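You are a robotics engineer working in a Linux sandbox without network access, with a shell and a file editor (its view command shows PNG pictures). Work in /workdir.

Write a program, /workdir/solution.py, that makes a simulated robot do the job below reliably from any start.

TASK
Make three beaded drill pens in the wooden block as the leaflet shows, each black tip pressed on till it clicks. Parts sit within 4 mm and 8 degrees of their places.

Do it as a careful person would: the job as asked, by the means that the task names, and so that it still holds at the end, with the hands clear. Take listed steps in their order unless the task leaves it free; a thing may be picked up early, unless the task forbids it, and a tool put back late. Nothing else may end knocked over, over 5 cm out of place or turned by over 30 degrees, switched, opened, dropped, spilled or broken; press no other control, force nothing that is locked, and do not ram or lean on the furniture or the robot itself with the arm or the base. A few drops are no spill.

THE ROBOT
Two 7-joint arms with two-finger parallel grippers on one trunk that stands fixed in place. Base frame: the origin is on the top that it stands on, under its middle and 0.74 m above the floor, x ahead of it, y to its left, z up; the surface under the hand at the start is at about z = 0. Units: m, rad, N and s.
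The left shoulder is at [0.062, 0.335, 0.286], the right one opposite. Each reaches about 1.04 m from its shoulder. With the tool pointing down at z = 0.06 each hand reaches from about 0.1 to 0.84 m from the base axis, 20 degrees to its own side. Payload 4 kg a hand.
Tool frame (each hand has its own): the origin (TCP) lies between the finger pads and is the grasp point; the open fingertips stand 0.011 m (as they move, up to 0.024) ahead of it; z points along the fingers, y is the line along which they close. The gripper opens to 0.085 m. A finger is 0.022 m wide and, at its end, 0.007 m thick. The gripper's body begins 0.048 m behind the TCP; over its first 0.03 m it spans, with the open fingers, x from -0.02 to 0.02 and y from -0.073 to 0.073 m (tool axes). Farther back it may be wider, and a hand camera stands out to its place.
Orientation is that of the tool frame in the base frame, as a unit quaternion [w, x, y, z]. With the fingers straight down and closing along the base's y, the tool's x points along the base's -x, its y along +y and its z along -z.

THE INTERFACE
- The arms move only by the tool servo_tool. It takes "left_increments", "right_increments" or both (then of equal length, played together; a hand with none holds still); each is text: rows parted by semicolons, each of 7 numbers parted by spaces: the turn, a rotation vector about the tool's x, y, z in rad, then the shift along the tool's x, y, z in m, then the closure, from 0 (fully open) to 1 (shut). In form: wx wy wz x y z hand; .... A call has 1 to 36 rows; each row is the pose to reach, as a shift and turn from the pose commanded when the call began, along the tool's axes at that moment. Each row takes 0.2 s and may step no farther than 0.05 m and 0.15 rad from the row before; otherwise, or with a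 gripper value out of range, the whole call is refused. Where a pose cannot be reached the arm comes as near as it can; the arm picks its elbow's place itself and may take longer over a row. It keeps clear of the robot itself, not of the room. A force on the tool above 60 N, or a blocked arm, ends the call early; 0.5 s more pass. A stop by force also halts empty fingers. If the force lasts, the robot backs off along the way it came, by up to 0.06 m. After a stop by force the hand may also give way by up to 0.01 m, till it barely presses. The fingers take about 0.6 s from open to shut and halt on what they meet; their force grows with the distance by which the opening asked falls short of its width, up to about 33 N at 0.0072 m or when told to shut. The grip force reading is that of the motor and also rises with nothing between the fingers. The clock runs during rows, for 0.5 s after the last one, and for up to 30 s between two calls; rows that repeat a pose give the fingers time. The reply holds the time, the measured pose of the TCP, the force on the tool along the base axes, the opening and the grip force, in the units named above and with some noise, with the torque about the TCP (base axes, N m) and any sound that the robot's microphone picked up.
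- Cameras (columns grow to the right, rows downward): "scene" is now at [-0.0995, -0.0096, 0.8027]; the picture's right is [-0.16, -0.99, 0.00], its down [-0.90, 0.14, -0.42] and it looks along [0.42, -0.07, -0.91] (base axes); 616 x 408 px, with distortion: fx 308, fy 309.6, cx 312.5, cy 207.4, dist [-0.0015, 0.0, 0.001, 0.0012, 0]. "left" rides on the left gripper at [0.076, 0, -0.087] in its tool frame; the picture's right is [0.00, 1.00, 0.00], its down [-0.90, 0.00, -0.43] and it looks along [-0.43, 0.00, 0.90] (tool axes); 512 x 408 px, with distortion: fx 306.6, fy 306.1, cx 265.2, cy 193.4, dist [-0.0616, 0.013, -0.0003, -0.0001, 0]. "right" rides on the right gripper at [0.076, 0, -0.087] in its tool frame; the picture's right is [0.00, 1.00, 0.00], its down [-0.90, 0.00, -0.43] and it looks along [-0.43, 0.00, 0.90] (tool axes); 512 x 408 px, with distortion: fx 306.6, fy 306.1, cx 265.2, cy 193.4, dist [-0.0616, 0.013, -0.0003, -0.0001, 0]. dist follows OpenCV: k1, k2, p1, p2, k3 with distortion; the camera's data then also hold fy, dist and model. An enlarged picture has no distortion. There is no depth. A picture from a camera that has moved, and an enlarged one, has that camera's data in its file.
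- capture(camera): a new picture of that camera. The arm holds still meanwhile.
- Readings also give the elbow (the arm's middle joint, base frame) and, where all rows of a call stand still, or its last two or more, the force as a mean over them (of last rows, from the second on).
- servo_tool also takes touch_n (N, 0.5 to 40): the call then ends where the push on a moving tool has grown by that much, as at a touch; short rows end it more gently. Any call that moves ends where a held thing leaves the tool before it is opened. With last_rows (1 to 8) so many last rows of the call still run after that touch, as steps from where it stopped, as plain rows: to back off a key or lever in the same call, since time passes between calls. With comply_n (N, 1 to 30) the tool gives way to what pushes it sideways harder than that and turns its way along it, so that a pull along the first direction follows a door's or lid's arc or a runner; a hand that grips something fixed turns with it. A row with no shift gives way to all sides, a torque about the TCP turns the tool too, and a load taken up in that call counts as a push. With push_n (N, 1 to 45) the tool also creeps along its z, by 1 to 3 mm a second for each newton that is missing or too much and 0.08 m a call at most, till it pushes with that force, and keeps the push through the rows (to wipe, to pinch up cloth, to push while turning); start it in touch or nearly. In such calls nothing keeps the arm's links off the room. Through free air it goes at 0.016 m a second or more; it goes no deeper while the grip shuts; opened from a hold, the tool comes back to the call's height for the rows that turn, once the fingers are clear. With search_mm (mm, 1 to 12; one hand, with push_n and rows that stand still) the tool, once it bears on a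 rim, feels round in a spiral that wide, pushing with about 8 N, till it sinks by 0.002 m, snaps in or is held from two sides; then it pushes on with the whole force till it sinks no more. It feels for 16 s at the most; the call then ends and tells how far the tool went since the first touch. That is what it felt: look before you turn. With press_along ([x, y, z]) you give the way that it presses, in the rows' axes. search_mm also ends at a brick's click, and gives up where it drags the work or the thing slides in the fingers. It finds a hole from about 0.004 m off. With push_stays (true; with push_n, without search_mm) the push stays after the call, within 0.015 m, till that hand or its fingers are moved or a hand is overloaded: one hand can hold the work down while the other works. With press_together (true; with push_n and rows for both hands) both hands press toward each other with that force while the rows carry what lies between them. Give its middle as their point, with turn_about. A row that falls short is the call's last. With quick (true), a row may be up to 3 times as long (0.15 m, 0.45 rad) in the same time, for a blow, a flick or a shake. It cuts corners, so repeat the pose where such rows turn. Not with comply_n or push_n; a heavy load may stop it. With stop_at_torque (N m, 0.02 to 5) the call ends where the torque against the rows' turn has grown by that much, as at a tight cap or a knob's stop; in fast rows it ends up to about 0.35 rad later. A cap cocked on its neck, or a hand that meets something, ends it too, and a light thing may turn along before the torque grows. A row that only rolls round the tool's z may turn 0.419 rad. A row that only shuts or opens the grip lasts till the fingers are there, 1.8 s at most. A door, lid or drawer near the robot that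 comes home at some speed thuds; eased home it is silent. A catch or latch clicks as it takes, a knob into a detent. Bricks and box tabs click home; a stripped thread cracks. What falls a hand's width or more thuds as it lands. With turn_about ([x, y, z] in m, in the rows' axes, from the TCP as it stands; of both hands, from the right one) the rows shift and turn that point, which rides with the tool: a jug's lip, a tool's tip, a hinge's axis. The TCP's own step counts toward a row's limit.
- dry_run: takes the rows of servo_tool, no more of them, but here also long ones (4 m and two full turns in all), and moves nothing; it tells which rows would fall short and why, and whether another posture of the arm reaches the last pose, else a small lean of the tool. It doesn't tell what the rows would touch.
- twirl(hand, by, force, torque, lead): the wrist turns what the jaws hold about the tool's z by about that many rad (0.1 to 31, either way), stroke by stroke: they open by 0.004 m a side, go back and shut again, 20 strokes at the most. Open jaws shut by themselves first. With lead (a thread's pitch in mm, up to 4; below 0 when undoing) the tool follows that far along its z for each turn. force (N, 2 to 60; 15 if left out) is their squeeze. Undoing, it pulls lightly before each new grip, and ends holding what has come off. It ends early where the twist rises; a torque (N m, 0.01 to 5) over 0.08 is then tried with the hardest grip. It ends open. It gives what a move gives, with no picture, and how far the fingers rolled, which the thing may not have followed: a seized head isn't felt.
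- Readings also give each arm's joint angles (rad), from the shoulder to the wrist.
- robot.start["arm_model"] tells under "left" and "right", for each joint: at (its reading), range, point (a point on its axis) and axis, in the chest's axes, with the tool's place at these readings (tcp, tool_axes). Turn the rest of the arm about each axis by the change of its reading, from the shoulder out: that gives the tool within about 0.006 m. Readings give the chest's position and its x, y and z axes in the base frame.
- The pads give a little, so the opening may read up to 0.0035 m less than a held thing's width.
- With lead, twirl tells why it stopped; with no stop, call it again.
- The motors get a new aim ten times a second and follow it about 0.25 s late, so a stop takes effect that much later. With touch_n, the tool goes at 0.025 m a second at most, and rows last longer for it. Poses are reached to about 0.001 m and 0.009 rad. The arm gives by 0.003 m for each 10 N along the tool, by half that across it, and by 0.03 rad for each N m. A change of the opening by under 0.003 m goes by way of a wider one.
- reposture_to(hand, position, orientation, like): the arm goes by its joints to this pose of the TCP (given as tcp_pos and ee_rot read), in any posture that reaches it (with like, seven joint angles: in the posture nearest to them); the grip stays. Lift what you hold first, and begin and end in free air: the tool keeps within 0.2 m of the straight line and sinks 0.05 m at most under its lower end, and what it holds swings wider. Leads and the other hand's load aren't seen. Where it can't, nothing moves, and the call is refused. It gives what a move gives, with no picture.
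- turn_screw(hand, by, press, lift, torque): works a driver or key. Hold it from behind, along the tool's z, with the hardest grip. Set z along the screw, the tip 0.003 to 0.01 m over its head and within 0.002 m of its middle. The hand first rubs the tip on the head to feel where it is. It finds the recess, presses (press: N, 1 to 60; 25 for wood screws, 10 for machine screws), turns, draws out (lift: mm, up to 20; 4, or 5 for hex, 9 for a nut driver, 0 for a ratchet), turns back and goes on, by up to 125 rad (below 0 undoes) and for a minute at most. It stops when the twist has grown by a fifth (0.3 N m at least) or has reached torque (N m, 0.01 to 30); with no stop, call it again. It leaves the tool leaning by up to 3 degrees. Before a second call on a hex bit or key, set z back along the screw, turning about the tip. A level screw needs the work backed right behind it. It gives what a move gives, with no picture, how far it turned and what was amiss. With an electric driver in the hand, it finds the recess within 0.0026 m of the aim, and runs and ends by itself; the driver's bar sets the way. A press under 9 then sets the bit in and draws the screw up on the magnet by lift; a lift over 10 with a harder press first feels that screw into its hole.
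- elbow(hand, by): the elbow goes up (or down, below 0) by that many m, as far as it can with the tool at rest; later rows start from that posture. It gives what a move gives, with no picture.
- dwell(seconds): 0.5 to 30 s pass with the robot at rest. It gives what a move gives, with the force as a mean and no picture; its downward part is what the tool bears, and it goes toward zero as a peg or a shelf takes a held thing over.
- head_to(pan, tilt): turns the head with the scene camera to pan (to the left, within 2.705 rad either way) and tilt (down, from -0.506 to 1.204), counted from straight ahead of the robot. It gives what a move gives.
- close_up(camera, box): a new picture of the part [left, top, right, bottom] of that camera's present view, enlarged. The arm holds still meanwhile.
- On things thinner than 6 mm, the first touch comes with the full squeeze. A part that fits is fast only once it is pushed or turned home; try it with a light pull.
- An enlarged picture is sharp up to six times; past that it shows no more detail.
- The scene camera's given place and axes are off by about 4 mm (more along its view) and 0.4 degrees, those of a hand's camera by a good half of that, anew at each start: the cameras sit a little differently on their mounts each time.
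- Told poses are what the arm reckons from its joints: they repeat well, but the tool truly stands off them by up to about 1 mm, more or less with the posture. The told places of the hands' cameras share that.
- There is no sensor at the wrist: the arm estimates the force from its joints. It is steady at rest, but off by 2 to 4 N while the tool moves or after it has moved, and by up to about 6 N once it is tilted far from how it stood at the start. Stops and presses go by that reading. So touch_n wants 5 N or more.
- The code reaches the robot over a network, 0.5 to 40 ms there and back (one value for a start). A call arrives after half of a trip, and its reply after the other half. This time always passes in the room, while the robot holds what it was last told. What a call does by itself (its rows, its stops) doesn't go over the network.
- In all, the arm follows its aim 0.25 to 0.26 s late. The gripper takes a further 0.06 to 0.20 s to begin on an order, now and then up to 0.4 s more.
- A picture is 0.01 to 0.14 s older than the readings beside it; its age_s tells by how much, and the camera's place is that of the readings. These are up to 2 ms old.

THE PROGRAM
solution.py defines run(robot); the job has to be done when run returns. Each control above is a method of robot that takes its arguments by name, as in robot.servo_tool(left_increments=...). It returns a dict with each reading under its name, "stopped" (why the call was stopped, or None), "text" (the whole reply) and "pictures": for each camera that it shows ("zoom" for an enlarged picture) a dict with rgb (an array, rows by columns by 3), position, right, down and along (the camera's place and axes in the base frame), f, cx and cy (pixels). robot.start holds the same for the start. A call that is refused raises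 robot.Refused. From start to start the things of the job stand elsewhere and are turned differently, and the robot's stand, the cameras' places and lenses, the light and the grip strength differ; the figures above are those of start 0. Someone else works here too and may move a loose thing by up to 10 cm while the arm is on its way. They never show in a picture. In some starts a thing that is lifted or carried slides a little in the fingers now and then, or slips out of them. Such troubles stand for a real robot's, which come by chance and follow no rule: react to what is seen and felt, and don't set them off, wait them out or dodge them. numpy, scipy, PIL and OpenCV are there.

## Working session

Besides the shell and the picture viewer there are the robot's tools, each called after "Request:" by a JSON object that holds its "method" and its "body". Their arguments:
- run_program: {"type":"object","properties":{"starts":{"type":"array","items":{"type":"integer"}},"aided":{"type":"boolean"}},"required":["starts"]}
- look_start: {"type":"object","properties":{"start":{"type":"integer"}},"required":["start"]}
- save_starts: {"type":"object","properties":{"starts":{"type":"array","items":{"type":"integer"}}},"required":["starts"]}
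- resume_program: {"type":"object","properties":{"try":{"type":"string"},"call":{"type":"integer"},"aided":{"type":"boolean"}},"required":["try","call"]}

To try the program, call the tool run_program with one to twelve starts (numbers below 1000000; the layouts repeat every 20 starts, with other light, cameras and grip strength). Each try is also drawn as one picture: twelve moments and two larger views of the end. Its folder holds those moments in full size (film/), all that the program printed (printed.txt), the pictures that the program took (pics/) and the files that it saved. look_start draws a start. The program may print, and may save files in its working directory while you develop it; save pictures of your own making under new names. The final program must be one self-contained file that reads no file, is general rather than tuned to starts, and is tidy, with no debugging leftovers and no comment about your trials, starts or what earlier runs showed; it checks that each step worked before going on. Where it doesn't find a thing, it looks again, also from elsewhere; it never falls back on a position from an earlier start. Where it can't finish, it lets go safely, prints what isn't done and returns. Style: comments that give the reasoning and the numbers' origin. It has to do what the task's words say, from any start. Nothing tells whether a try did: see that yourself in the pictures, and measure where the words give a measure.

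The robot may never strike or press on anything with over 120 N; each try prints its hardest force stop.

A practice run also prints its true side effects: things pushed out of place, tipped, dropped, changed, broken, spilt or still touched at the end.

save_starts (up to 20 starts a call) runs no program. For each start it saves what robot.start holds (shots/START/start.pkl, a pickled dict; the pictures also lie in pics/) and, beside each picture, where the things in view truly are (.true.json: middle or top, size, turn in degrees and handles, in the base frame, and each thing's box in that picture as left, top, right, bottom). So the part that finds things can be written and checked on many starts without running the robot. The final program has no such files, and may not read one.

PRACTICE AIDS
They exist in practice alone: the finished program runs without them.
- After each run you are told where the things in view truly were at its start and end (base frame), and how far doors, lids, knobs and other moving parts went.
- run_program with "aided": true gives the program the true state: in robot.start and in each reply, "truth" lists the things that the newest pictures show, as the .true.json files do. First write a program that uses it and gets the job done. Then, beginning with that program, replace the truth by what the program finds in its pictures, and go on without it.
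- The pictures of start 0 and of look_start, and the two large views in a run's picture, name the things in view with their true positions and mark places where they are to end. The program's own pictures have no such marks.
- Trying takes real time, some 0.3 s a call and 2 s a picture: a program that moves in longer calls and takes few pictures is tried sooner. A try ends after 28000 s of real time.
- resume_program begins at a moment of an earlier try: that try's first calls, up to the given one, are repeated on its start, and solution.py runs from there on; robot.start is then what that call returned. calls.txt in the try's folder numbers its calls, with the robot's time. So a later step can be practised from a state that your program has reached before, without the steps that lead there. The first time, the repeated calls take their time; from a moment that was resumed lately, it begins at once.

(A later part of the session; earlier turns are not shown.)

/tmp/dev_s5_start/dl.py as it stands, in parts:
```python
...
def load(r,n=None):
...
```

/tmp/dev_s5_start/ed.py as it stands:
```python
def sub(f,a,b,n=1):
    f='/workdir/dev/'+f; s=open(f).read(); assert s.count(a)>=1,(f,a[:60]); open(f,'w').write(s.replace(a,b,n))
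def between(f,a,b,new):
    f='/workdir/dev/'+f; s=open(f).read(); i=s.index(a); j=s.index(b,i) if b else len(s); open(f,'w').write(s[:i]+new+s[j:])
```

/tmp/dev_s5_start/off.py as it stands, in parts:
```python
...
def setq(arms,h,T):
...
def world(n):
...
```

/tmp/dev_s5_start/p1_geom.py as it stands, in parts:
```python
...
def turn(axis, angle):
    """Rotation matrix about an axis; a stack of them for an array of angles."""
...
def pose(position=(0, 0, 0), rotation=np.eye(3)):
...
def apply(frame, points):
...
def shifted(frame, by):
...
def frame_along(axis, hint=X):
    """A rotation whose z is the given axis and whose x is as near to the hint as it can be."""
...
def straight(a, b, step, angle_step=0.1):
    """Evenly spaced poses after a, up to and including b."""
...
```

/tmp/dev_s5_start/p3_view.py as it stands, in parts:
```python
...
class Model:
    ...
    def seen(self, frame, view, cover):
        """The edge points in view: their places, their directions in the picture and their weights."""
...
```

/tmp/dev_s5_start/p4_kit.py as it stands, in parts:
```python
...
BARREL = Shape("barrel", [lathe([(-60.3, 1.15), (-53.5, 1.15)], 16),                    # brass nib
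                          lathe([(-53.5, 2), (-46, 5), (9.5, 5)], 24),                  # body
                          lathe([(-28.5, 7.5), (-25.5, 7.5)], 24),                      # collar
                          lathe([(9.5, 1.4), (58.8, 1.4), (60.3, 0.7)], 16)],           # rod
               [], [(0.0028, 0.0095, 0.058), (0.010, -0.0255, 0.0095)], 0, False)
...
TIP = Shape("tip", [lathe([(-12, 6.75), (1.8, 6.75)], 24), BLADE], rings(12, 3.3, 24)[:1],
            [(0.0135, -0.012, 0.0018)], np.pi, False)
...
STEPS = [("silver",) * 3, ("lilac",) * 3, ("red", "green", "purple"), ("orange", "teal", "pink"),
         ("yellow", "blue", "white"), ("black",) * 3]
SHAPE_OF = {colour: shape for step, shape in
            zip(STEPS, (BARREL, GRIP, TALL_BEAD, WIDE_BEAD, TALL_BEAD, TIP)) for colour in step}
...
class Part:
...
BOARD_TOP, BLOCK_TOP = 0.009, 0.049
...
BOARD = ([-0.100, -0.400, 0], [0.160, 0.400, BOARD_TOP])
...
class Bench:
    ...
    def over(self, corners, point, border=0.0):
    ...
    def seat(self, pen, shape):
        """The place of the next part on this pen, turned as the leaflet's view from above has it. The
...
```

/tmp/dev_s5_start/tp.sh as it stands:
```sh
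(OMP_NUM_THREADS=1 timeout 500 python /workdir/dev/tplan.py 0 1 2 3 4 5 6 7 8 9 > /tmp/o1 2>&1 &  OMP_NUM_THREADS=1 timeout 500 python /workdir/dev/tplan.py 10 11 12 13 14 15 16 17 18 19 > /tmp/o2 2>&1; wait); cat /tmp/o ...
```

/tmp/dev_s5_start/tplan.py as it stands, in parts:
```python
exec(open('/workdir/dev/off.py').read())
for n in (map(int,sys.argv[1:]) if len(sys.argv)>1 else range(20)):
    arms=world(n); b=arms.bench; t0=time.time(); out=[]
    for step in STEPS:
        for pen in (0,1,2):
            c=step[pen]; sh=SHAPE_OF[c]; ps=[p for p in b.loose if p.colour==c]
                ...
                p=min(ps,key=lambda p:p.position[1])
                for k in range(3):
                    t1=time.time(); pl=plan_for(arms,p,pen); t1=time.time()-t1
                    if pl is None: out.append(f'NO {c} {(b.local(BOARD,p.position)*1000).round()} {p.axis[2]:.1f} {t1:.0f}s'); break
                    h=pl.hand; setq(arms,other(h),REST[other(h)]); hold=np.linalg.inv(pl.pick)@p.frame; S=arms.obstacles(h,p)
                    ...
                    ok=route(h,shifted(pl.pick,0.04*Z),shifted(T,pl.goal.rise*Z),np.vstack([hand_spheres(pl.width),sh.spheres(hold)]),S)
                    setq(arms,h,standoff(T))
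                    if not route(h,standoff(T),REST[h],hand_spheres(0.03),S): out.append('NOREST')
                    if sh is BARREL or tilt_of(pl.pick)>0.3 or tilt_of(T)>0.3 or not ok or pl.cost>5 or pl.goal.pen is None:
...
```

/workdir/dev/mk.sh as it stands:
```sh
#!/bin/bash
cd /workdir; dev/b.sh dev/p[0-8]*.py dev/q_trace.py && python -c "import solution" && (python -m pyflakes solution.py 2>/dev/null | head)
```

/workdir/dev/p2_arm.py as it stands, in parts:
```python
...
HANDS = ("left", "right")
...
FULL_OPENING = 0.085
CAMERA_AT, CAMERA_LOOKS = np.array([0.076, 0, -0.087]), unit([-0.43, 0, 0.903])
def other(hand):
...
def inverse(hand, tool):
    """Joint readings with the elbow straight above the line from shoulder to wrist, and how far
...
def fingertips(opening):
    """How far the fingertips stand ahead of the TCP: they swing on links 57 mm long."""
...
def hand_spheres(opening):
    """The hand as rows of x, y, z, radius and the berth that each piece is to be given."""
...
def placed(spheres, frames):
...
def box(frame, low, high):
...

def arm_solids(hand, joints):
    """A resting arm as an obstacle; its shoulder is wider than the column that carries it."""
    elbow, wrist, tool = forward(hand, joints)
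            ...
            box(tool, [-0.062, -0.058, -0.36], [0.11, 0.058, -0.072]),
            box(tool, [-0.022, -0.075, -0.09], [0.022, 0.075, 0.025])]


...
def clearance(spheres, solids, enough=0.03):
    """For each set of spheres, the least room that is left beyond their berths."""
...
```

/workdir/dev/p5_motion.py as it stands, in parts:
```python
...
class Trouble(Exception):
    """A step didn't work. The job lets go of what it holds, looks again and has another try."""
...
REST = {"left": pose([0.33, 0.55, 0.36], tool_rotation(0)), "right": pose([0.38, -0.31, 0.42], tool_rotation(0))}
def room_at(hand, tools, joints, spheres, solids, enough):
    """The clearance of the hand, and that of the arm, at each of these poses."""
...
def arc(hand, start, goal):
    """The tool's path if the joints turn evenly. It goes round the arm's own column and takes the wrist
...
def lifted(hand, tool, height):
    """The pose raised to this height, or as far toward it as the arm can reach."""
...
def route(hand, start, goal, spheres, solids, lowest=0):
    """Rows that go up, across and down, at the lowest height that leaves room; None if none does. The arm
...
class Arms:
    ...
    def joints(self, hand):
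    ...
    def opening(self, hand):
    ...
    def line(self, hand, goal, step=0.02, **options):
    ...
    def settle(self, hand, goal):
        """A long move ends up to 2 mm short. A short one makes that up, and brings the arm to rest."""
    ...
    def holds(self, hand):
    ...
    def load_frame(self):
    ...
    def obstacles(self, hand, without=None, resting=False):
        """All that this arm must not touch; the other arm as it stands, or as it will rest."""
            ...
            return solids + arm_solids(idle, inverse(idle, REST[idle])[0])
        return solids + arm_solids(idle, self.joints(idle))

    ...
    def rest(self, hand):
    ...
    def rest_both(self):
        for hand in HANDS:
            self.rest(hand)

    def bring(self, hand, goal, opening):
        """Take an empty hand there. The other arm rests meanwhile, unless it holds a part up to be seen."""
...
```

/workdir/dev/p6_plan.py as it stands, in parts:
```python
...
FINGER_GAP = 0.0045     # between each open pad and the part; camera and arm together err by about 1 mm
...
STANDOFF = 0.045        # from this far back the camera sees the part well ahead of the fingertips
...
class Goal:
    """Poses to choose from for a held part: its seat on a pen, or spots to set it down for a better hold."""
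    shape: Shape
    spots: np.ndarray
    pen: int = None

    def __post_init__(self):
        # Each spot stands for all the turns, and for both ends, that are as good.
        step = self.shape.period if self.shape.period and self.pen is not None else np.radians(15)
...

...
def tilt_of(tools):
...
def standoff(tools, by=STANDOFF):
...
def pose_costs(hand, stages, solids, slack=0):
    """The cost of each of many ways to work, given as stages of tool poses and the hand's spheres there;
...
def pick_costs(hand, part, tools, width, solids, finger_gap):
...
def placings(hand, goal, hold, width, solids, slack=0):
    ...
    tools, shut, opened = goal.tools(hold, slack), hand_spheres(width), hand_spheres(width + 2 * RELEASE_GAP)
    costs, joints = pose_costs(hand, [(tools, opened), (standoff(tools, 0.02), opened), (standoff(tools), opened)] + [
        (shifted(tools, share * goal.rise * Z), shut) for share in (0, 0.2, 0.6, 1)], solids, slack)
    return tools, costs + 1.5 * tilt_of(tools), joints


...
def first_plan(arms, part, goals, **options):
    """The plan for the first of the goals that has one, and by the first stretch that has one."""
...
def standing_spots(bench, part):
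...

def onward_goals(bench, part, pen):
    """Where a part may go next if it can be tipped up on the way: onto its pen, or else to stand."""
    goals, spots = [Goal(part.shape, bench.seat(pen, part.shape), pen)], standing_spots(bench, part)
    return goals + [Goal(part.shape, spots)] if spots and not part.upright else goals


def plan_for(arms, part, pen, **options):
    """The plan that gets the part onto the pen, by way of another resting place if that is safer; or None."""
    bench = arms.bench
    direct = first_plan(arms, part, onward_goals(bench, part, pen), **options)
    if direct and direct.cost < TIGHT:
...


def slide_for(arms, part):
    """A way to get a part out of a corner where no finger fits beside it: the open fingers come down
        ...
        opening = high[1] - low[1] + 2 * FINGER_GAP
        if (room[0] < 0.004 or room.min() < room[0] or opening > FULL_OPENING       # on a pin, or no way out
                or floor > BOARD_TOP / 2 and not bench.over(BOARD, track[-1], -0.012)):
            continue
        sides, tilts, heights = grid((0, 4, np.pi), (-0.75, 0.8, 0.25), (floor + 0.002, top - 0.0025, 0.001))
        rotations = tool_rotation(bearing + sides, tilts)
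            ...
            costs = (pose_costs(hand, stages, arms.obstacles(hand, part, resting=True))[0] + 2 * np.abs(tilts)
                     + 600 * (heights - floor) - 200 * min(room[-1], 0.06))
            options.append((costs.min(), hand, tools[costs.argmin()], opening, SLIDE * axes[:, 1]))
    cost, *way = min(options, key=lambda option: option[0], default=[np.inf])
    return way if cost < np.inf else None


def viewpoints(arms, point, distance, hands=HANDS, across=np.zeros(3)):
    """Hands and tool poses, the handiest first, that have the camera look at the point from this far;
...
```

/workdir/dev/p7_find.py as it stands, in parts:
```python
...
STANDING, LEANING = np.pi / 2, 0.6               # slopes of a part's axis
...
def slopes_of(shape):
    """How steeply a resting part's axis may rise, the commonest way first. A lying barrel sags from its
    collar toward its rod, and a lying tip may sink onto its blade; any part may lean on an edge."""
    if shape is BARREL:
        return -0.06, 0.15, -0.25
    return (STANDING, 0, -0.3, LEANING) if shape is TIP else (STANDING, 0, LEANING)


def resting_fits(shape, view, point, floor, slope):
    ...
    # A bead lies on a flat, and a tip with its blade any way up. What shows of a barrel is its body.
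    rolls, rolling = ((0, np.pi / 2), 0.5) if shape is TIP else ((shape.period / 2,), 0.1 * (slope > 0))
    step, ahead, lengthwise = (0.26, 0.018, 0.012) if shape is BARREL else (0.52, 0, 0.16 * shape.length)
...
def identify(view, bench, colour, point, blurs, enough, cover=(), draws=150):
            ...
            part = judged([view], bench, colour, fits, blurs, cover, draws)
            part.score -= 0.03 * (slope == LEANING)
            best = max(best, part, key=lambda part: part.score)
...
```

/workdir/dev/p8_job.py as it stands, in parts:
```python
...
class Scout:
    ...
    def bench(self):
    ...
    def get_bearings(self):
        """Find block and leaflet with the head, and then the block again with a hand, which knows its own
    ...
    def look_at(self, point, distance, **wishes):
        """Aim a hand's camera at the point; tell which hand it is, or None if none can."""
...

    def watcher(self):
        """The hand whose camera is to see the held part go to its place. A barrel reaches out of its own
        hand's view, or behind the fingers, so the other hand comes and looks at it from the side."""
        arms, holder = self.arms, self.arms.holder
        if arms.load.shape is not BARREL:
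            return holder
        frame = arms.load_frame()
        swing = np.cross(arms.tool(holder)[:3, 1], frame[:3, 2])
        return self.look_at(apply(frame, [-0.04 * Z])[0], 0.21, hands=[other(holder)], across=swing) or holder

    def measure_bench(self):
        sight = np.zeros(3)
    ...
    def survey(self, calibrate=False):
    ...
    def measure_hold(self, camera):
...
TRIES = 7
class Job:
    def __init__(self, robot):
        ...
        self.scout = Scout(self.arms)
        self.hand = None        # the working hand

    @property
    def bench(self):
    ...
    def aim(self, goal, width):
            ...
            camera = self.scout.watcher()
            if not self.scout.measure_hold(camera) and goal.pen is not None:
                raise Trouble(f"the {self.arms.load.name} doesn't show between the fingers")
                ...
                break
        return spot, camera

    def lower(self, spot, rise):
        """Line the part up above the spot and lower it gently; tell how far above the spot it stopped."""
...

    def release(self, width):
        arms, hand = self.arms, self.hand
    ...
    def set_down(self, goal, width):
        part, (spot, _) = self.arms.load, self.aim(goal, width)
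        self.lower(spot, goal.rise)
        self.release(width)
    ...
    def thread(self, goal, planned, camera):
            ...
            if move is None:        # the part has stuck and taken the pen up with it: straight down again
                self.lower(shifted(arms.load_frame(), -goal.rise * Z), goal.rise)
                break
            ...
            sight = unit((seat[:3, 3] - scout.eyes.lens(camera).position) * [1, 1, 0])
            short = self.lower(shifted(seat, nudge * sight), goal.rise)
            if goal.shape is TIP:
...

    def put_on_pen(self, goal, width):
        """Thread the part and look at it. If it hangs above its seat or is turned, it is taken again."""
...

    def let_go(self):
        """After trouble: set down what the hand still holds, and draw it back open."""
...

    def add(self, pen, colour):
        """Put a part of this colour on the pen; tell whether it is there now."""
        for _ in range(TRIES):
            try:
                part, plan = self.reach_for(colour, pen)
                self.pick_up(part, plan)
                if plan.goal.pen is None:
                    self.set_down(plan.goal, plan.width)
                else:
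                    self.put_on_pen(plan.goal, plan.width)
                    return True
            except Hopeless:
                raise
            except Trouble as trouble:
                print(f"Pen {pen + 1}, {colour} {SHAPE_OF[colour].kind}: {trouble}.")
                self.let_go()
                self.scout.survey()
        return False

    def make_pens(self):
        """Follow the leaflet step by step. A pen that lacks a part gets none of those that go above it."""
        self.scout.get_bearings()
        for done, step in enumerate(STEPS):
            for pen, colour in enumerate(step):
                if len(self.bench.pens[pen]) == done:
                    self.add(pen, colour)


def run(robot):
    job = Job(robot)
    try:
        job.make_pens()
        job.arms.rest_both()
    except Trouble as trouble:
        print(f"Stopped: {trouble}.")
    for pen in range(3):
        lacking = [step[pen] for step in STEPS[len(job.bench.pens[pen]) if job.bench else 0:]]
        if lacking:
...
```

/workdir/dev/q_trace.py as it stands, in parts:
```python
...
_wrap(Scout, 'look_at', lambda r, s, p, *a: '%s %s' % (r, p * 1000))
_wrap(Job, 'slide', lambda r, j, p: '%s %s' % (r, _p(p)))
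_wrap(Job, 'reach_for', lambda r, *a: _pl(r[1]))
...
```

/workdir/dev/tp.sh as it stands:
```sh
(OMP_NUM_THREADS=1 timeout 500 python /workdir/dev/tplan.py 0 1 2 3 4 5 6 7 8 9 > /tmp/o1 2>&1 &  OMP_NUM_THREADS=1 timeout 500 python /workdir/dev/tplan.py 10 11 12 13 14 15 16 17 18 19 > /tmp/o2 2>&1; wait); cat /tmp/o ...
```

View /tmp/a.png

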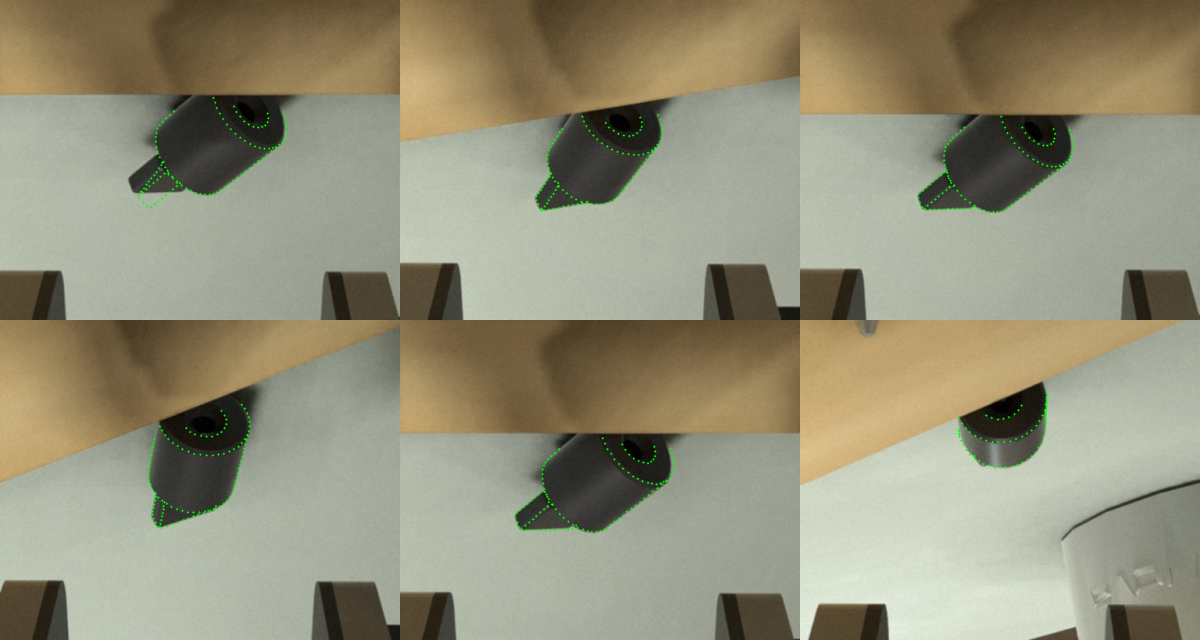

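```bash
cd /workdir; cat > /tmp/e.py <<'E'
exec(open('/workdir/dev/ed.py').read())
F='p7_find.py'
sub(F,'((0, np.pi / 2), 0.5) if shape is TIP','((0, 0.8, 1.6, 2.4), 0.3) if shape is TIP')
sub(F,'''collar toward its rod, and a lying tip may sink onto its blade; any part may lean on an edge."""''','''collar toward its rod; any part may lean on an edge, a tip with either end."""''')
sub(F,'(STANDING, 0, -0.3, LEANING) if shape is TIP','(STANDING, 0, LEANING, -LEANING) if shape is TIP')
sub(F,'part.score -= 0.03 * (slope == LEANING)','part.score -= 0.03 * (0.1 < abs(slope) < STANDING)')
T='tplan.py'
sub(T,"    arms=world(n); b=arms.bench; t0=time.time(); out=[]\n","""    arms=world(n); b=arms.bench; t0=time.time(); out=[]
    b.loose+=[Part(c,f) for c,f in EXTRA.get(n,[])]
""")
sub(T,"for n in (map","""EXTRA={3:[('black',pose([0.203,-0.367,0.00675],frame_along([-0.793,0.609,0],Z)@turn(Z,0.45)))],4:[('black',pose([0.2,-0.037,0.00675],frame_along([-0.6,0.8,0],Z)@turn(Z,1.2)))],
       13:[('lilac',pose([0.122,0.42,0.017]))],7:[('black',pose([0.48,-0.2,0.00675],frame_along([1,0.1,0],Z)@turn(Z,0.2)))],0:[('black',pose([0.4,-0.1,0.01575],frame_along([0,1,0],Z)@turn(Z,2.2)))]}
for n in (map""")
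sub(T,"""                for k in range(3):
""","""                for k in range(5):
""")
sub(T,"""                    if pl is None: out.append(""","""                    if pl is None and k<2:
                        t2=time.time(); w=slide_for(arms,p)
                        if w: out.append(f'SLIDE {c} {w[0]} z{w[1][2,3]*1000:.0f} t{np.degrees(tilt_of(w[1])):.0f} {(w[3]*1000).round()} {t1:.0f}+{time.time()-t2:.0f}s'); p.frame=shifted(p.frame,w[3]*0.86); continue
                    if pl is None: out.append(""")
sub(T,"""                    setq(arms,h,standoff(T))
""","""                    if sh is BARREL:
                        setq(arms,h,shifted(T,pl.goal.rise*Z)); arms.load,arms.holder,arms.hold=p,h,hold; b.loose.remove(p); fr=arms.load_frame(); sw=np.cross(T[:3,1],fr[:3,2])
                        vs=viewpoints(arms,apply(fr,[-0.04*Z])[0],0.21,hands=[other(h)],across=sw); o=other(h)
                        v=next((t for _,t in vs[:24:2] if route(o,REST[o],t,hand_spheres(0.03),arms.obstacles(o,resting=True))),None)
                        out.append('NOWATCH%d'%len(vs) if v is None else '<%.1f>'%abs(v[:3,:3]@CAMERA_LOOKS@sw)); arms.load=None; b.loose.append(p)
                    setq(arms,h,standoff(T))
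""")
E
python /tmp/e.py; sh dev/tp.sh | sed 's/; sil r/;/g; s/ w3//g'
```

```text
0 21s <0.7>; 3.6 t10/80 (-0,6); <0.7>; 3.2 t15/75 (0,7); <0.7>; 3.1 t10/80 (-0,10); SLIDE black left z35 t0 [ 23. -23.   0.] 6+0s; SLIDE black left z35 t0 [ 23. -23.   0.] 6+0s; NO black [ 124. -134.   16.] 0.0 5s
1 5s <0.7>; 3.6 t10/80 (0,7); <0.7>; 3.2 t10/80 (0,7); <0.7>; 3.2 t10/80 (-0,10); lil l 5.3 t18/60 (-2,5); whi r 4.3 t30/30 (6,2)
2 20s NOWATCH0; 5.2 t28/70 (0,5); NOWATCH0; 1.2 t10/5 (-0,9) ->LAY 4s; NOWATCH0; 1.3 t5/5 (-0,6) ->LAY 5s; NOWATCH0; 3.4 t16/75 (0,6); NOWATCH0; 2.8 t20/10 (-0,10) ->LAY 6s; NOWATCH0; 3.8 t14/80 (-0,9)
3 64s <0.7>; 3.6 t10/80 (-0,6); <0.7>; 3.1 t10/80 (-0,6); <0.7>; 3.1 t10/80 (-0,10); lil r 2.9 t26/7 (0,4) ->LAY 15s; lil l 6.8 t40/50 (0,1); pur l 9.8 t30/60 (-4,2) 19s; SLIDE black right z28 t29 [ -0. -32.   0.] 6+0s; SLIDE black right z28 t29 [ -0. -32.   0.] 7+0s; NO black [-112. -367.    7.] 0.0 7s
4 25s <0.7>; 3.6 t10/80 (-0,6); <0.8>; 3.6 t5/85 (4,7); <0.8>; 4.3 t22/80 (0,6); pur l 7.8 t55/35 (-6,2); SLIDE black left z28 t14 [ -8. -31.   0.] 5+0s; SLIDE black left z29 t14 [-23. -23.   0.] 5+0s; NO black [-142. -178.    7.] 0.0 7s
5 21s <0.7>; 3.5 t10/80 (-0,6); <0.7>; 3.1 t10/80 (-0,6); <0.7>; 3.1 t10/80 (-0,10); red r 3.7 t30/30 (6,4); tea l 5.8 t4/55 (8,5); NOREST; blu l 9.1 t50/40 (-4,2) 15s
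6 18s NOWATCH0; 5.2 t28/70 (0,5); NOWATCH0; 1.2 t10/5 (-0,9) ->LAY 4s; NOWATCH0; 4.4 t16/85 (4,6); NOWATCH0; 2.8 t20/10 (-0,10) ->LAY 7s; NOWATCH0; 3.8 t14/80 (-0,9)
7 18s <0.7>; 3.6 t10/80 (-0,7); <0.7>; 3.2 t10/80 (-0,7); <0.7>; 3.6 t5/85 (4,7); SLIDE black left z35 t29 [ 0. 32.  0.] 5+0s; SLIDE black left z35 t14 [ 0. 32.  0.] 5+0s; NO black [ 164. -189.    7.] 0.0 5s
8 5s <0.7>; 3.7 t15/75 (0,7); <0.7>; 3.0 t10/80 (-0,6); <0.7>; 3.1 t10/80 (-0,10); lil r 6.5 t29/60 (-4,3)
9 5s <0.7>; 3.7 t10/80 (-0,6); <0.7>; 3.1 t10/80 (-0,6); <0.7>; 3.1 t10/80 (-0,10); lil l 7.6 t12/60 (-6,5)
10 7s <0.7>; 3.7 t15/75 (0,7); <0.7>; 3.0 t10/80 (-0,6); <0.7>; 3.1 t10/80 (-0,10); red l 9.0 t45/45 (8,2) ->LAY
11 4s <0.7>; 3.8 t10/80 (-0,6); <0.7>; 3.1 t10/80 (-0,6); <0.7>; 4.1 t14/80 (0,6)
12 5s <0.7>; 4.4 t14/80 (2,5); <0.8>; 4.7 t25/75 (-4,6); <0.7>; 4.7 t22/80 (-6,8); lil l 6.5 t55/60 (-4,5); tea r 7.6 t35/55 (6,3)
13 34s <0.7>; 3.6 t10/80 (-0,6); <0.6>; 4.8 t28/70 (-0,5); <0.7>; 4.3 t22/80 (0,6); lil r 3.0 t30/30 (0,0); lil l 4.2 t37/5 (-2,5) ->LAY 9s; lil l 5.0 t30/60 (2,1); pur r 4.3 t30/30 (6,4); blu r 2.2 t0/0 (2,3) ->LAY 16s; blu r 7.7 t50/40 (-4,2)
14 6s <0.7>; 3.8 t10/80 (-0,7); <0.6>; 3.6 t14/80 (0,6); <0.7>; 4.2 t22/80 (0,6)
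15 25s NOWATCH0; 5.2 t28/70 (-0,5); NOWATCH0; 1.2 t10/5 (-0,9) ->LAY 4s; NOWATCH0; 1.3 t5/5 (-0,7) ->LAY 6s; NOWATCH0; 3.4 t16/75 (0,6); NOWATCH0; 1.9 t20/5 (-0,10) ->LAY 7s; NOWATCH0; 3.7 t18/80 (-0,7)
16 9s <0.7>; 3.7 t15/75 (0,7); <0.7>; 3.1 t10/80 (-0,6); <0.7>; 3.1 t10/80 (-0,10); gre r 7.2 t30/30 (8,4); whi r 5.8 t30/30 (8,2)
17 8s <0.7>; 3.5 t10/80 (-0,6); <0.7>; 3.1 t10/80 (-0,6); <0.7>; 3.1 t10/80 (-0,10); lil r 5.8 t51/60 (-2,7); pin r 6.3 t30/30 (8,4)
18 11s <0.6>; 4.2 t14/80 (0,7); NOWATCH0; 4.9 t25/75 (-0,7); NOWATCH0; 1.2 t10/5 (-0,9) ->LAY 4s; <0.7>; 3.1 t11/80 (0,7)
19 6s <0.7>; 3.6 t10/80 (-0,6); <0.7>; 3.6 t5/85 (4,7); <0.7>; 4.3 t11/85 (4,7); red r 3.6 t0/45 (6,3)
```

```bash
cd /workdir; cat > /tmp/e.py <<'E'
exec(open('/workdir/dev/ed.py').read())
sub('p2_arm.py','def arm_solids(hand, joints):','def arm_solids(hand, joints, opening=FULL_OPENING):')
sub('p2_arm.py','''            box(tool, [-0.022, -0.075, -0.09], [0.022, 0.075, 0.025])]''','''            box(tool, [-0.022, -0.075, -0.09], [0.022, 0.075, -0.018]),
            box(tool, [-0.014, -opening / 2 - 0.016, -0.02], [0.014, opening / 2 + 0.016, 0.025])]''')
sub('p2_arm.py','"""A resting arm as an obstacle;','"""An arm that stands still, as an obstacle;')
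sub('p5_motion.py','return solids + arm_solids(idle, self.joints(idle))','return solids + arm_solids(idle, self.joints(idle), self.opening(idle))')
sub('p8_job.py','apply(frame, [-0.04 * Z])[0]','apply(frame, [-0.05 * Z])[0]')
sub('tplan.py','[-0.04*Z])[0],0.21','[-0.05*Z])[0],0.21')
sub('tplan.py',"setq(arms,h,shifted(T,pl.goal.rise*Z)); arms.load","setq(arms,h,shifted(T,pl.goal.rise*Z)); arms.reply[h+'_gripper_width']=0.003; arms.load")
E
python /tmp/e.py; cat > /tmp/t.py <<'E'
exec(open('/workdir/dev/off.py').read())
arms=world(0); b=arms.bench
for step in STEPS[:5]:
    for pen in range(3): b.pens[pen].append(Part(step[pen],b.seat(pen,SHAPE_OF[step[pen]])))
p=Part('black',pose([0.42,-0.1,0.01575],frame_along([0,1,0],Z)@turn(Z,2.2))); b.loose=[p]
tools,oc,kinds=holds(p,TIP.stretches[0]); S=arms.obstacles('right',p,True)
pc=pick_costs('right',p,tools,0.0135,S,FINGER_GAP)[0]; ok=np.isfinite(pc); print(len(tools),ok.sum())
goal=onward_goals(b,p,0)[1]; ih=np.linalg.inv(tools)@p.frame
for s in np.unique(kinds[ok,0]):
    idx=np.flatnonzero(ok&(kinds[:,0]==s)); seen={}; best=-1
    for i in idx:
        k=tuple(kinds[i])
        if k in seen: continue
        T=goal.tools(ih[i]); seen[k]=1
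        if len(T):
            r=clearance(placed(hand_spheres(0.0135+0.007),T),S).max()
            if r>best: best=r; bi=i
    print('slant %.0f'%np.degrees(s),len(idx),len(seen),'room %.1f'%(best*1000), best>-1 and (np.degrees(tilt_of(tools[bi])).round(),np.degrees(tilt_of(goal.tools(ih[bi])).min()).round(),oc[bi].round(1),pc[bi].round(1),(apply(ih[bi],[[0,0,-0.0051]])[0]-[0,0,fingertips(0.0135)])*1000))
E
OMP_NUM_THREADS=1 timeout 500 python /tmp/t.py
```

```text
14364 504
slant -135 7 7 room -1000.0 False
slant -130 11 11 room -1000.0 False
slant -125 10 10 room -1000.0 False
slant -120 11 11 room -1000.0 False
slant -115 9 9 room -1000.0 False
slant -110 11 11 room -1000.0 False
slant -105 15 15 room -1000.0 False
slant -100 21 21 room -1000.0 False
slant -95 26 26 room -1000.0 False
slant -90 27 27 room -1000.0 False
slant -85 32 32 room -1000.0 False
slant -80 21 21 room -1000.0 False
slant -75 15 15 room -1000.0 False
slant -70 11 11 room -1000.0 False
slant -65 8 8 room -1000.0 False
slant -60 3 3 room -1000.0 False
slant -55 2 2 room -18.0 (np.float64(35.0), np.float64(55.0), np.float64(4.5), np.float64(1.8), array([-6., -0., -2.]))
slant -50 3 3 room -4.7 (np.float64(40.0), np.float64(50.0), np.float64(4.5), np.float64(2.3), array([-4. , -0. , -0.5]))
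slant -45 2 2 room -3.9 (np.float64(45.0), np.float64(45.0), np.float64(4.5), np.float64(2.9), array([-4. , -0. , -0.5]))
slant -40 1 1 room -4.7 (np.float64(50.0), np.float64(40.0), np.float64(4.6), np.float64(2.8), array([-6., -0., -2.]))
slant -35 2 2 room -4.3 (np.float64(55.0), np.float64(35.0), np.float64(4.7), np.float64(3.0), array([-6., -0., -2.]))
slant 45 7 7 room -3.9 (np.float64(45.0), np.float64(45.0), np.float64(4.3), np.float64(1.2), array([ 4. , -0. , -0.5]))
slant 50 11 11 room -3.3 (np.float64(40.0), np.float64(50.0), np.float64(3.7), np.float64(2.1), array([ 2. ,  0. , -0.5]))
slant 55 10 10 room -4.0 (np.float64(35.0), np.float64(55.0), np.float64(3.7), np.float64(1.5), array([ 2. , -0. , -0.5]))
slant 60 11 11 room -1000.0 False
slant 65 9 9 room -1000.0 False
slant 70 13 13 room -1000.0 False
slant 75 17 17 room -1000.0 False
slant 80 24 24 room -1000.0 False
slant 85 32 32 room -1000.0 False
slant 90 27 27 room -1000.0 False
slant 95 26 26 room -1000.0 False
slant 100 21 21 room -1000.0 False
slant 105 15 15 room -1000.0 False
slant 110 11 11 room -1000.0 False
slant 115 8 8 room -1000.0 False
slant 120 9 9 room -1000.0 False
slant 125 2 2 room -1000.0 False
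slant 130 3 3 room -1000.0 False
```

```bash
cd /workdir; cat > /tmp/e.py <<'E'
exec(open('/workdir/dev/ed.py').read())
P='p6_plan.py'; J='p8_job.py'
sub(P,'''    pen: int = None

    def __post''','''    pen: int = None
    fall: float = 0         # it is let go so much higher than usual

    def __post''')
sub(P,'''    costs, joints = pose_costs(hand, [(tools, opened), (standoff(tools, 0.02), opened), (standoff(tools), opened)] + [
        (shifted(tools, share * goal.rise * Z), shut) for share in (0, 0.2, 0.6, 1)], solids, slack)''',
'''    costs, joints = pose_costs(
        hand, [(standoff(shifted(tools, goal.fall * Z), back), opened) for back in (0, 0.02, STANDOFF)] +
        [(shifted(tools, up * Z), shut) for up in np.linspace(goal.fall, goal.rise, 4)], solids, slack)''')
between(P,'def onward_goals(','def plan_for(','''def onward_goals(bench, part, pen):
    """Where a part may go next if it can be tipped up on the way: onto its pen, or else to stand. A short
    part that is tipped up has a corner of the pads below it, so it has to slip down the last 4 mm."""
    shape, spots = part.shape, standing_spots(bench, part)
    fall = 0.004 * (not part.upright and shape.length < 0.03)
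    goals = [Goal(shape, bench.seat(pen, shape), pen, fall * (shape is not TIP))]
    return goals + [Goal(shape, spots, fall=fall)] if spots and not part.upright else goals


''')
between(J,'    def lower(','    def release(','''    def lower(self, spot, goal):
        """Line the part up above the spot and lower it gently; tell how far above the spot it stopped."""
        arms, hand = self.arms, self.hand
        tool = spot @ np.linalg.inv(arms.hold)
        above = shifted(tool, (goal.rise - 0.008) * Z)
        arms.line(hand, above)
        arms.settle(hand, above)
        arms.line(hand, shifted(tool, (LET_FALL + goal.fall) * Z), 0.0025, touch_n=TOUCH)
        return arms.tool(hand)[2, 3] - tool[2, 3]

''')
sub(J,'self.lower(spot, goal.rise)','self.lower(spot, goal)')
sub(J,'-goal.rise * Z), goal.rise)','-goal.rise * Z), goal)')
sub(J,'nudge * sight), goal.rise)','nudge * sight), goal)')
between(J,'    def put_on_pen(','    def let_go(','''    def correct(self, part, seat, pen, click):
        """Take hold again of a part on a pen, turn it and push it to its seat; tell which camera can see it
        then. It is never lifted: a tip that is halfway on would take the pen with it."""
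        arms, goal = self.arms, Goal(part.shape, seat, pen)
        plan = first_plan(arms, part, [goal], hands=[self.hand], inertia=2)
        if plan:
            arms.bring(plan.hand, standoff(plan.pick), plan.opening)
            self.grasp(plan.pick, plan.width, plan.opening)
            home = seat @ np.linalg.inv(part.frame) @ plan.pick
            arms.line(plan.hand, shifted(home, max(plan.pick[2, 3] - home[2, 3], 0) * Z), touch_n=2 * TOUCH)
            arms.line(plan.hand, home, 0.0025, touch_n=TOUCH)
            if click:
                self.press(arms.clicks)
            self.release(plan.width)
        return plan and plan.hand

    def put_on_pen(self, goal, width):
        """Thread the part and look at it. If it hangs above its seat or is turned, that is put right."""
        arms, part, clicks = self.arms, self.arms.load, self.arms.clicks
        planned, camera = self.aim(goal, width)
        seat = self.thread(goal, planned, camera)
        self.release(width)
        for last in (False, False, False, True):
            seen = self.scout.look_on_pen(camera, part.shape, seat)
            if seen is None:
                raise Trouble(f"the {part.name} isn't on its pen")
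            rise, yaw = seen
            part.frame = pose(seat[:3, 3] + rise * Z, turn(Z, yaw) @ seat[:3, :3])
            unclicked = part.shape is TIP and arms.clicks == clicks
            if rise < 0.0025 and abs(yaw) < 0.09 and not unclicked:
                break
            camera = not last and self.correct(part, seat, goal.pen, unclicked)
            if not camera:
                print(f"Not sure that the {part.name} on pen {goal.pen + 1} sits as it should.")
                break
        part.frame = self.bench.seat(goal.pen, part.shape) @ pose(rotation=turn(Z, yaw))
        self.bench.pens[goal.pen].append(part)
        arms.rest(other(self.hand))

''')
sub(J,'''            if click:
                self.press(arms.clicks)''','''            if part.shape is TIP:
                self.press(clicks)''')
sub(J,'def correct(self, part, seat, pen, click):','def correct(self, part, seat, pen, clicks):')
sub(J,'self.correct(part, seat, goal.pen, unclicked)','self.correct(part, seat, goal.pen, clicks)')
sub('q_trace.py',"_wrap(Job, 'slide',","_wrap(Job, 'correct', lambda r, *a: '%s' % r)\n_wrap(Job, 'slide',")
E
python /tmp/e.py;  sh dev/tp.sh | sed 's/; sil r/;/g; s/ w3//g'
```

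```text
0 21s <0.4>; 3.6 t10/80 (-0,6); <0.4>; 3.2 t15/75 (0,7); <0.4>; 3.1 t10/80 (-0,10); bla r 3.5 t8/5 (-0,2) ->LAY 8s; bla r 9.0 t45/45 (2,1) ->LAY 8s
1 6s <0.4>; 3.6 t10/80 (0,7); <0.4>; 3.2 t10/80 (0,7); <0.4>; 3.2 t10/80 (-0,10); lil l 5.3 t18/60 (-2,5); whi r 4.3 t30/30 (6,2)
2 20s <0.4>; 5.2 t28/70 (0,5); NOWATCH0; 1.2 t10/5 (-0,9) ->LAY 4s; NOWATCH0; 1.3 t5/5 (-0,6) ->LAY 5s; <0.4>; 3.4 t16/75 (0,6); NOWATCH0; 2.8 t20/10 (-0,10) ->LAY 6s; <0.4>; 3.8 t14/80 (-0,9)
3 48s <0.4>; 3.6 t10/80 (-0,6); <0.4>; 3.1 t10/80 (-0,6); <0.4>; 3.1 t10/80 (-0,10); lil r 2.9 t26/7 (0,4) ->LAY 15s; lil l 6.8 t40/50 (0,1); pur l 7.8 t30/60 (-2,2); SLIDE black right z28 t29 [ -0. -32.   0.] 8+0s; SLIDE black right z28 t29 [ -0. -32.   0.] 7+0s; NO black [-112. -367.    7.] 0.0 8s
4 33s <0.4>; 3.6 t10/80 (-0,6); <0.4>; 3.6 t5/85 (4,7); <0.5>; 4.3 t22/80 (0,6); pur l 7.2 t55/35 (-6,5); SLIDE black left z28 t14 [ -8. -31.   0.] 8+0s; bla l 4.9 t6/0 (4,4) ->LAY 8s; bla r 9.3 t35/55 (0,1) ->LAY 7s
5 6s <0.4>; 3.5 t10/80 (-0,6); <0.4>; 3.1 t10/80 (-0,6); <0.4>; 3.1 t10/80 (-0,10); tea l 5.3 t4/55 (8,5); NOREST; blu l 7.5 t50/40 (-6,3)
6 19s <0.4>; 5.2 t28/70 (0,5); NOWATCH0; 1.2 t10/5 (-0,9) ->LAY 5s; <0.4>; 4.4 t16/85 (4,6); NOWATCH0; 2.8 t20/10 (-0,10) ->LAY 7s; <0.4>; 3.8 t14/80 (-0,9)
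7 26s <0.4>; 3.6 t10/80 (-0,7); <0.4>; 3.2 t10/80 (-0,7); <0.4>; 3.6 t5/85 (4,7); SLIDE black left z35 t14 [ 0. 32.  0.] 8+0s; SLIDE black left z35 t14 [ 0. 32.  0.] 7+0s; NO black [ 164. -189.    7.] 0.0 6s
8 5s <0.4>; 3.7 t15/75 (0,7); <0.4>; 3.0 t10/80 (-0,6); <0.4>; 3.1 t10/80 (-0,10); lil r 6.5 t29/60 (-4,3)
9 6s <0.4>; 3.7 t10/80 (-0,6); <0.4>; 3.1 t10/80 (-0,6); <0.4>; 3.1 t10/80 (-0,10); lil l 7.6 t12/60 (-6,5)
10 6s <0.4>; 3.7 t15/75 (0,7); <0.4>; 3.0 t10/80 (-0,6); <0.4>; 3.1 t10/80 (-0,10); red l 6.1 t30/30 (8,2)
11 5s <0.4>; 3.8 t10/80 (-0,6); <0.4>; 3.1 t10/80 (-0,6); <0.5>; 4.1 t14/80 (0,6)
12 6s <0.5>; 4.4 t14/80 (2,5); <0.4>; 4.7 t25/75 (-4,6); <0.5>; 4.7 t22/80 (-6,8); lil l 6.5 t55/60 (-4,5); tea r 6.4 t35/55 (6,3)
13 36s <0.4>; 3.6 t10/80 (-0,6); <0.5>; 4.8 t28/70 (-0,5); <0.5>; 4.3 t22/80 (0,6); lil r 3.0 t30/30 (0,0); lil l 4.2 t37/5 (-2,5) ->LAY 10s; lil l 5.0 t30/60 (2,1); blu r 2.2 t0/0 (2,3) ->LAY 17s; blu r 6.2 t50/40 (-6,4)
14 6s <0.4>; 3.8 t10/80 (-0,7); <0.4>; 3.6 t14/80 (0,6); <0.5>; 4.2 t22/80 (0,6)
15 26s <0.4>; 5.2 t28/70 (-0,5); NOWATCH0; 1.2 t10/5 (-0,9) ->LAY 4s; NOWATCH0; 1.3 t5/5 (-0,7) ->LAY 7s; <0.4>; 3.4 t16/75 (0,6); NOWATCH0; 1.9 t20/5 (-0,10) ->LAY 7s; <0.4>; 3.7 t18/80 (-0,7)
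16 9s <0.4>; 3.7 t15/75 (0,7); <0.4>; 3.1 t10/80 (-0,6); <0.4>; 3.1 t10/80 (-0,10); gre l 5.7 t30/30 (8,4); whi r 5.8 t30/30 (8,2)
17 7s <0.4>; 3.5 t10/80 (-0,6); <0.4>; 3.1 t10/80 (-0,6); <0.4>; 3.1 t10/80 (-0,10); lil r 5.8 t51/60 (-2,7); pin l 5.4 t30/30 (8,4)
18 10s <0.5>; 4.2 t14/80 (0,7); <0.4>; 4.9 t25/75 (-0,7); NOWATCH0; 1.2 t10/5 (-0,9) ->LAY 4s; <0.5>; 3.1 t11/80 (0,7)
19 5s <0.4>; 3.6 t10/80 (-0,6); <0.4>; 3.6 t5/85 (4,7); <0.4>; 4.3 t11/85 (4,7); red r 3.0 t0/45 (2,5)
```

```bash
cd /workdir; cat > /tmp/e.py <<'E'
exec(open('/workdir/dev/ed.py').read())
P='p6_plan.py'; J='p8_job.py'
between(P,'def onward_goals(','def plan_for(','''def onward_goals(bench, part, pen):
    """Where a part may go next if it can be tipped up on the way: onto its pen, or else to stand. A short
    part that is tipped up has a corner of the pads below it, so it has to slip down the last few mm."""
    shape, spots = part.shape, standing_spots(bench, part)
    tipped = not part.upright and shape.length < 0.03
    goals = [Goal(shape, bench.seat(pen, shape), pen, 0.004 * (tipped and shape is not TIP))]
    return goals + [Goal(shape, spots, fall=0.0065 * tipped)] if spots and not part.upright else goals


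''')
between(J,'    def watcher(','    def measure_bench(','''    def watcher(self):
        """The hand whose camera is to see the held part go to its place, or None. A barrel reaches out of its
        own hand's view or behind the fingers, so the other hand comes and looks at it from the side."""
        arms, holder = self.arms, self.arms.holder
        if arms.load.shape is not BARREL:
            return holder
        frame = arms.load_frame()
        swing = np.cross(arms.tool(holder)[:3, 1], frame[:3, 2])
        return self.look_at(apply(frame, [-0.05 * Z])[0], 0.21, hands=[other(holder)], across=swing)

''')
sub(J,'if not self.scout.measure_hold(camera) and goal.pen is not None:','if camera and not self.scout.measure_hold(camera) and goal.pen is not None:')
sub(J,'        return spot, camera\n','        return spot, camera or self.hand\n')
sub('tplan.py',"pose([0.48,-0.2,0.00675]","pose([0.488,-0.2,0.00675]")
E
python /tmp/e.py; cat > /tmp/t.py <<'E'
exec(open('/workdir/dev/off.py').read())
arms=world(3); b=arms.bench
for step in STEPS[:5]:
    for pen in range(3): b.pens[pen].append(Part(step[pen],b.seat(pen,SHAPE_OF[step[pen]])))
p=Part('black',pose([0.203,-0.367,0.00675],frame_along([-0.793,0.609,0],Z)@turn(Z,0.45))); b.loose=[p]
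import inspect
src=open('/workdir/dev/p6_plan.py').read(); i=src.index('def slide_for'); j=src.index('def viewpoints')
exec(src[i:j].replace("    cost, *way","    for o in options:\n        if o[0]<np.inf: print('%.1f'%o[0],o[1],(o[4]*1000).round(),np.degrees(tilt_of(o[2])).round(),o[2][2,3].round(3))\n    cost, *way"))
slide_for(arms,p)
for d in ([-0.02,-0.02,0],[-0.028,0,0],[-0.02,0.02,0]):
    q=Part('black',shifted(p.frame,d)); b.loose=[q]; t=time.time(); pl=plan_for(arms,q,2); print(d,pl and (pl.hand,pl.cost,pl.goal.fall,np.degrees(tilt_of(pl.pick))),time.time()-t)
E
OMP_NUM_THREADS=1 timeout 500 python /tmp/t.py;  OMP_NUM_THREADS=1 timeout 500 python dev/tplan.py 0 4 7 | sed 's/; sil r/;/g; s/ w3//g'
```

```text
5.6 left [ 0. 32.  0.] 0.0 0.033
1.8 right [ 0. 32.  0.] 29.0 0.028
3.5 left [-8. 31.  0.] 14.0 0.031
3.3 right [-8. 31.  0.] 29.0 0.03
3.5 right [-16. -28.   0.] 43.0 0.033
2.2 right [ -8. -31.   0.] 29.0 0.031
1.8 right [ -0. -32.   0.] 29.0 0.028
[-0.02, -0.02, 0] ('right', np.float64(7.791534414237156), 0, np.float64(25.330589472446448)) 9.80034351348877
[-0.028, 0, 0] ('right', np.float64(7.939809153492879), 0, np.float64(30.26757593253682)) 9.452183246612549
[-0.02, 0.02, 0] ('left', np.float64(6.766006518569019), 0, np.float64(14.66592745031004)) 11.335601091384888
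0 15s <0.4>; 3.6 t10/80 (-0,6); <0.4>; 3.2 t15/75 (0,7); <0.4>; 3.1 t10/80 (-0,10); bla l 9.2 t35/55 (2,0) ->LAY 10s
4 32s <0.4>; 3.6 t10/80 (-0,6); <0.4>; 3.6 t5/85 (4,7); <0.5>; 4.3 t22/80 (0,6); pur l 7.2 t55/35 (-6,5); SLIDE black left z28 t14 [ -8. -31.   0.] 8+0s; bla l 4.8 t6/0 (4,4) ->LAY 8s; bla l 8.7 t35/55 (2,1) ->LAY 8s
7 12s <0.4>; 3.6 t10/80 (-0,7); <0.4>; 3.2 t10/80 (-0,7); <0.4>; 3.6 t5/85 (4,7); bla l 5.1 t4/0 (8,3) ->LAY 6s; bla l 7.8 t40/50 (-2,1) ->LAY
```

```bash
cd /workdir; cat > /tmp/e.py <<'E'
exec(open('/workdir/dev/ed.py').read())
P='p6_plan.py'; J='p8_job.py'
sub(P,'''        if (room[0] < 0.004 or room.min() < room[0] or opening > FULL_OPENING       # on a pin, or no way out
                or floor > BOARD_TOP / 2 and not bench.over(BOARD, track[-1], -0.012)):
            continue
''','''        on_pin, frees = room[0] < 0.004, room.min() >= room[0] and room[-1] > min(room[0] + 0.0075, 0.05)
        falls = floor > BOARD_TOP / 2 and not bench.over(BOARD, track[-1], -0.012)
        if on_pin or falls or not frees or opening > FULL_OPENING:
            continue
''')
sub(P,'- 200 * min(room[-1], 0.06))','- 400 * min(room[-1], 0.06))')
sub('p5_motion.py','''        for hand in HANDS:
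            self.rest(hand)
''','''        """The empty or higher hand first: it may stand in the other's way."""
        for hand in sorted(HANDS, key=lambda hand: -self.tool(hand)[2, 3]):
            self.rest(hand)
'''.replace('The empty or higher','The higher'))
between(J,'    def add(self','def run(','''    def add(self, pen, colour):
        """Put a part of this colour on the pen; tell whether it is there now."""
        for _ in range(TRIES):
            try:
                if self.troubled:
                    self.let_go()
                    self.scout.survey()
                    self.troubled = False
                part, plan = self.reach_for(colour, pen)
                self.pick_up(part, plan)
                if plan.goal.pen is None:
                    self.set_down(plan.goal, plan.width)
                else:
                    self.put_on_pen(plan.goal, plan.width)
                    return True
            except Hopeless:
                raise
            except Trouble as trouble:
                print(f"Pen {pen + 1}, {colour} {SHAPE_OF[colour].kind}: {trouble}.")
                self.troubled = True
        return False

    def make_pens(self):
        """Follow the leaflet step by step. A pen that lacks a part gets none of those that go above it."""
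        self.scout.get_bearings()
        for done, step in enumerate(STEPS):
            for pen, colour in enumerate(step):
                if len(self.bench.pens[pen]) == done:
                    self.add(pen, colour)

    def withdraw(self):
        if self.troubled:
            self.let_go()
        self.arms.rest_both()


''')
sub(J,'''        self.hand = None        # the working hand
''','''        self.hand = None        # the working hand
        self.troubled = False   # whether it may still hold something, or have moved things
''')
sub(J,'''    try:
        job.make_pens()
        job.arms.rest_both()
    except Trouble as trouble:
        print(f"Stopped: {trouble}.")
''','''    for stage in (job.make_pens, job.withdraw):
        try:
            stage()
        except Trouble as trouble:
            print(f"Stopped: {trouble}.")
''')
E
python /tmp/e.py; dev/mk.sh; OMP_NUM_THREADS=1 timeout 500 python dev/tplan.py 3 5| sed 's/; sil r/;/g; s/ w3//g'
```

```text
3 48s <0.4>; 3.6 t10/80 (-0,6); <0.4>; 3.1 t10/80 (-0,6); <0.4>; 3.1 t10/80 (-0,10); lil r 2.9 t26/7 (0,4) ->LAY 17s; lil l 6.8 t40/50 (0,1); pur l 7.8 t30/60 (-2,2); SLIDE black right z33 t43 [-16. -28.   0.] 9+0s; bla r 7.4 t25/25 (4,2) ->LAY 10s; bla r 8.0 t35/55 (2,0) ->LAY
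5 8s <0.4>; 3.5 t10/80 (-0,6); <0.4>; 3.1 t10/80 (-0,6); <0.4>; 3.1 t10/80 (-0,10); tea l 5.3 t4/55 (8,5); NOREST; blu l 7.5 t50/40 (-6,3)
```

```bash
cd /workdir; cat > /tmp/t.py <<'E'
src=open('/workdir/dev/tplan.py').read().replace("out.append('NOREST')","dbg(h,standoff(T),S)")
def dbg(hand,start,solids):
    goal=REST[hand]; spheres=hand_spheres(0.03); print(start,inverse(hand,start))
    for height in (0, 0.14, 0.18, 0.22, 0.27, 0.33, 0.40):
        first, last = (lifted(hand, end, height) for end in (start, goal))
        across = arc(hand, first, last)
        fine = np.concatenate([straight(a, b, 0.014) for a, b in zip([first, *across, last], [*across, last, goal])])
        r=room_at(hand, fine, inverse(hand, fine)[0], spheres, solids, 0.02); i=r[0].argmin()
        print(height,first[2,3].round(3),r.min(1),fine[i,:3,3],[k for k,s in enumerate(solids) if room_at(hand,fine[i:i+1],inverse(hand,fine[i:i+1])[0],spheres,[s],0.02).min()<0.002])
import sys; sys.argv=['','5']
exec(src)
E
OMP_NUM_THREADS=1 timeout 500 python /tmp/t.py | cut -c1-200
```

```text
[[-0.198 -0.966  0.166  0.303]
 [-0.74   0.259  0.621 -0.05 ]
 [-0.643  0.    -0.766  0.169]
 [ 0.     0.     0.     1.   ]] (array([ 1.248,  0.884, -0.   ,  1.17 ,  0.365,  1.69 ,  0.514]), np.float64(0.23236233271943108))
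0 0.169 [ 0.02  -0.015] [ 0.311 -0.043  0.173] []
0.14 0.169 [ 0.02  -0.015] [ 0.311 -0.043  0.173] []
0.18 0.18 [ 0.02  -0.015] [ 0.311 -0.043  0.183] []
0.22 0.22 [ 0.019 -0.017] [ 0.344 -0.014  0.232] [64, 65]
0.27 0.27 [ 0.012 -0.022] [ 0.319 -0.036  0.273] [64]
0.33 0.286 [ 0.012 -0.022] [ 0.32  -0.036  0.289] [64]
0.4 0.274 [ 0.011 -0.022] [ 0.319 -0.036  0.278] [64]
5 9s <0.4>; sil r 3.5 w3 t10/80 (-0,6); <0.4>; sil r 3.1 w3 t10/80 (-0,6); <0.4>; sil r 3.1 w3 t10/80 (-0,10); tea l 5.3 t4/55 (8,5); blu l 7.5 t50/40 (-6,3)
```

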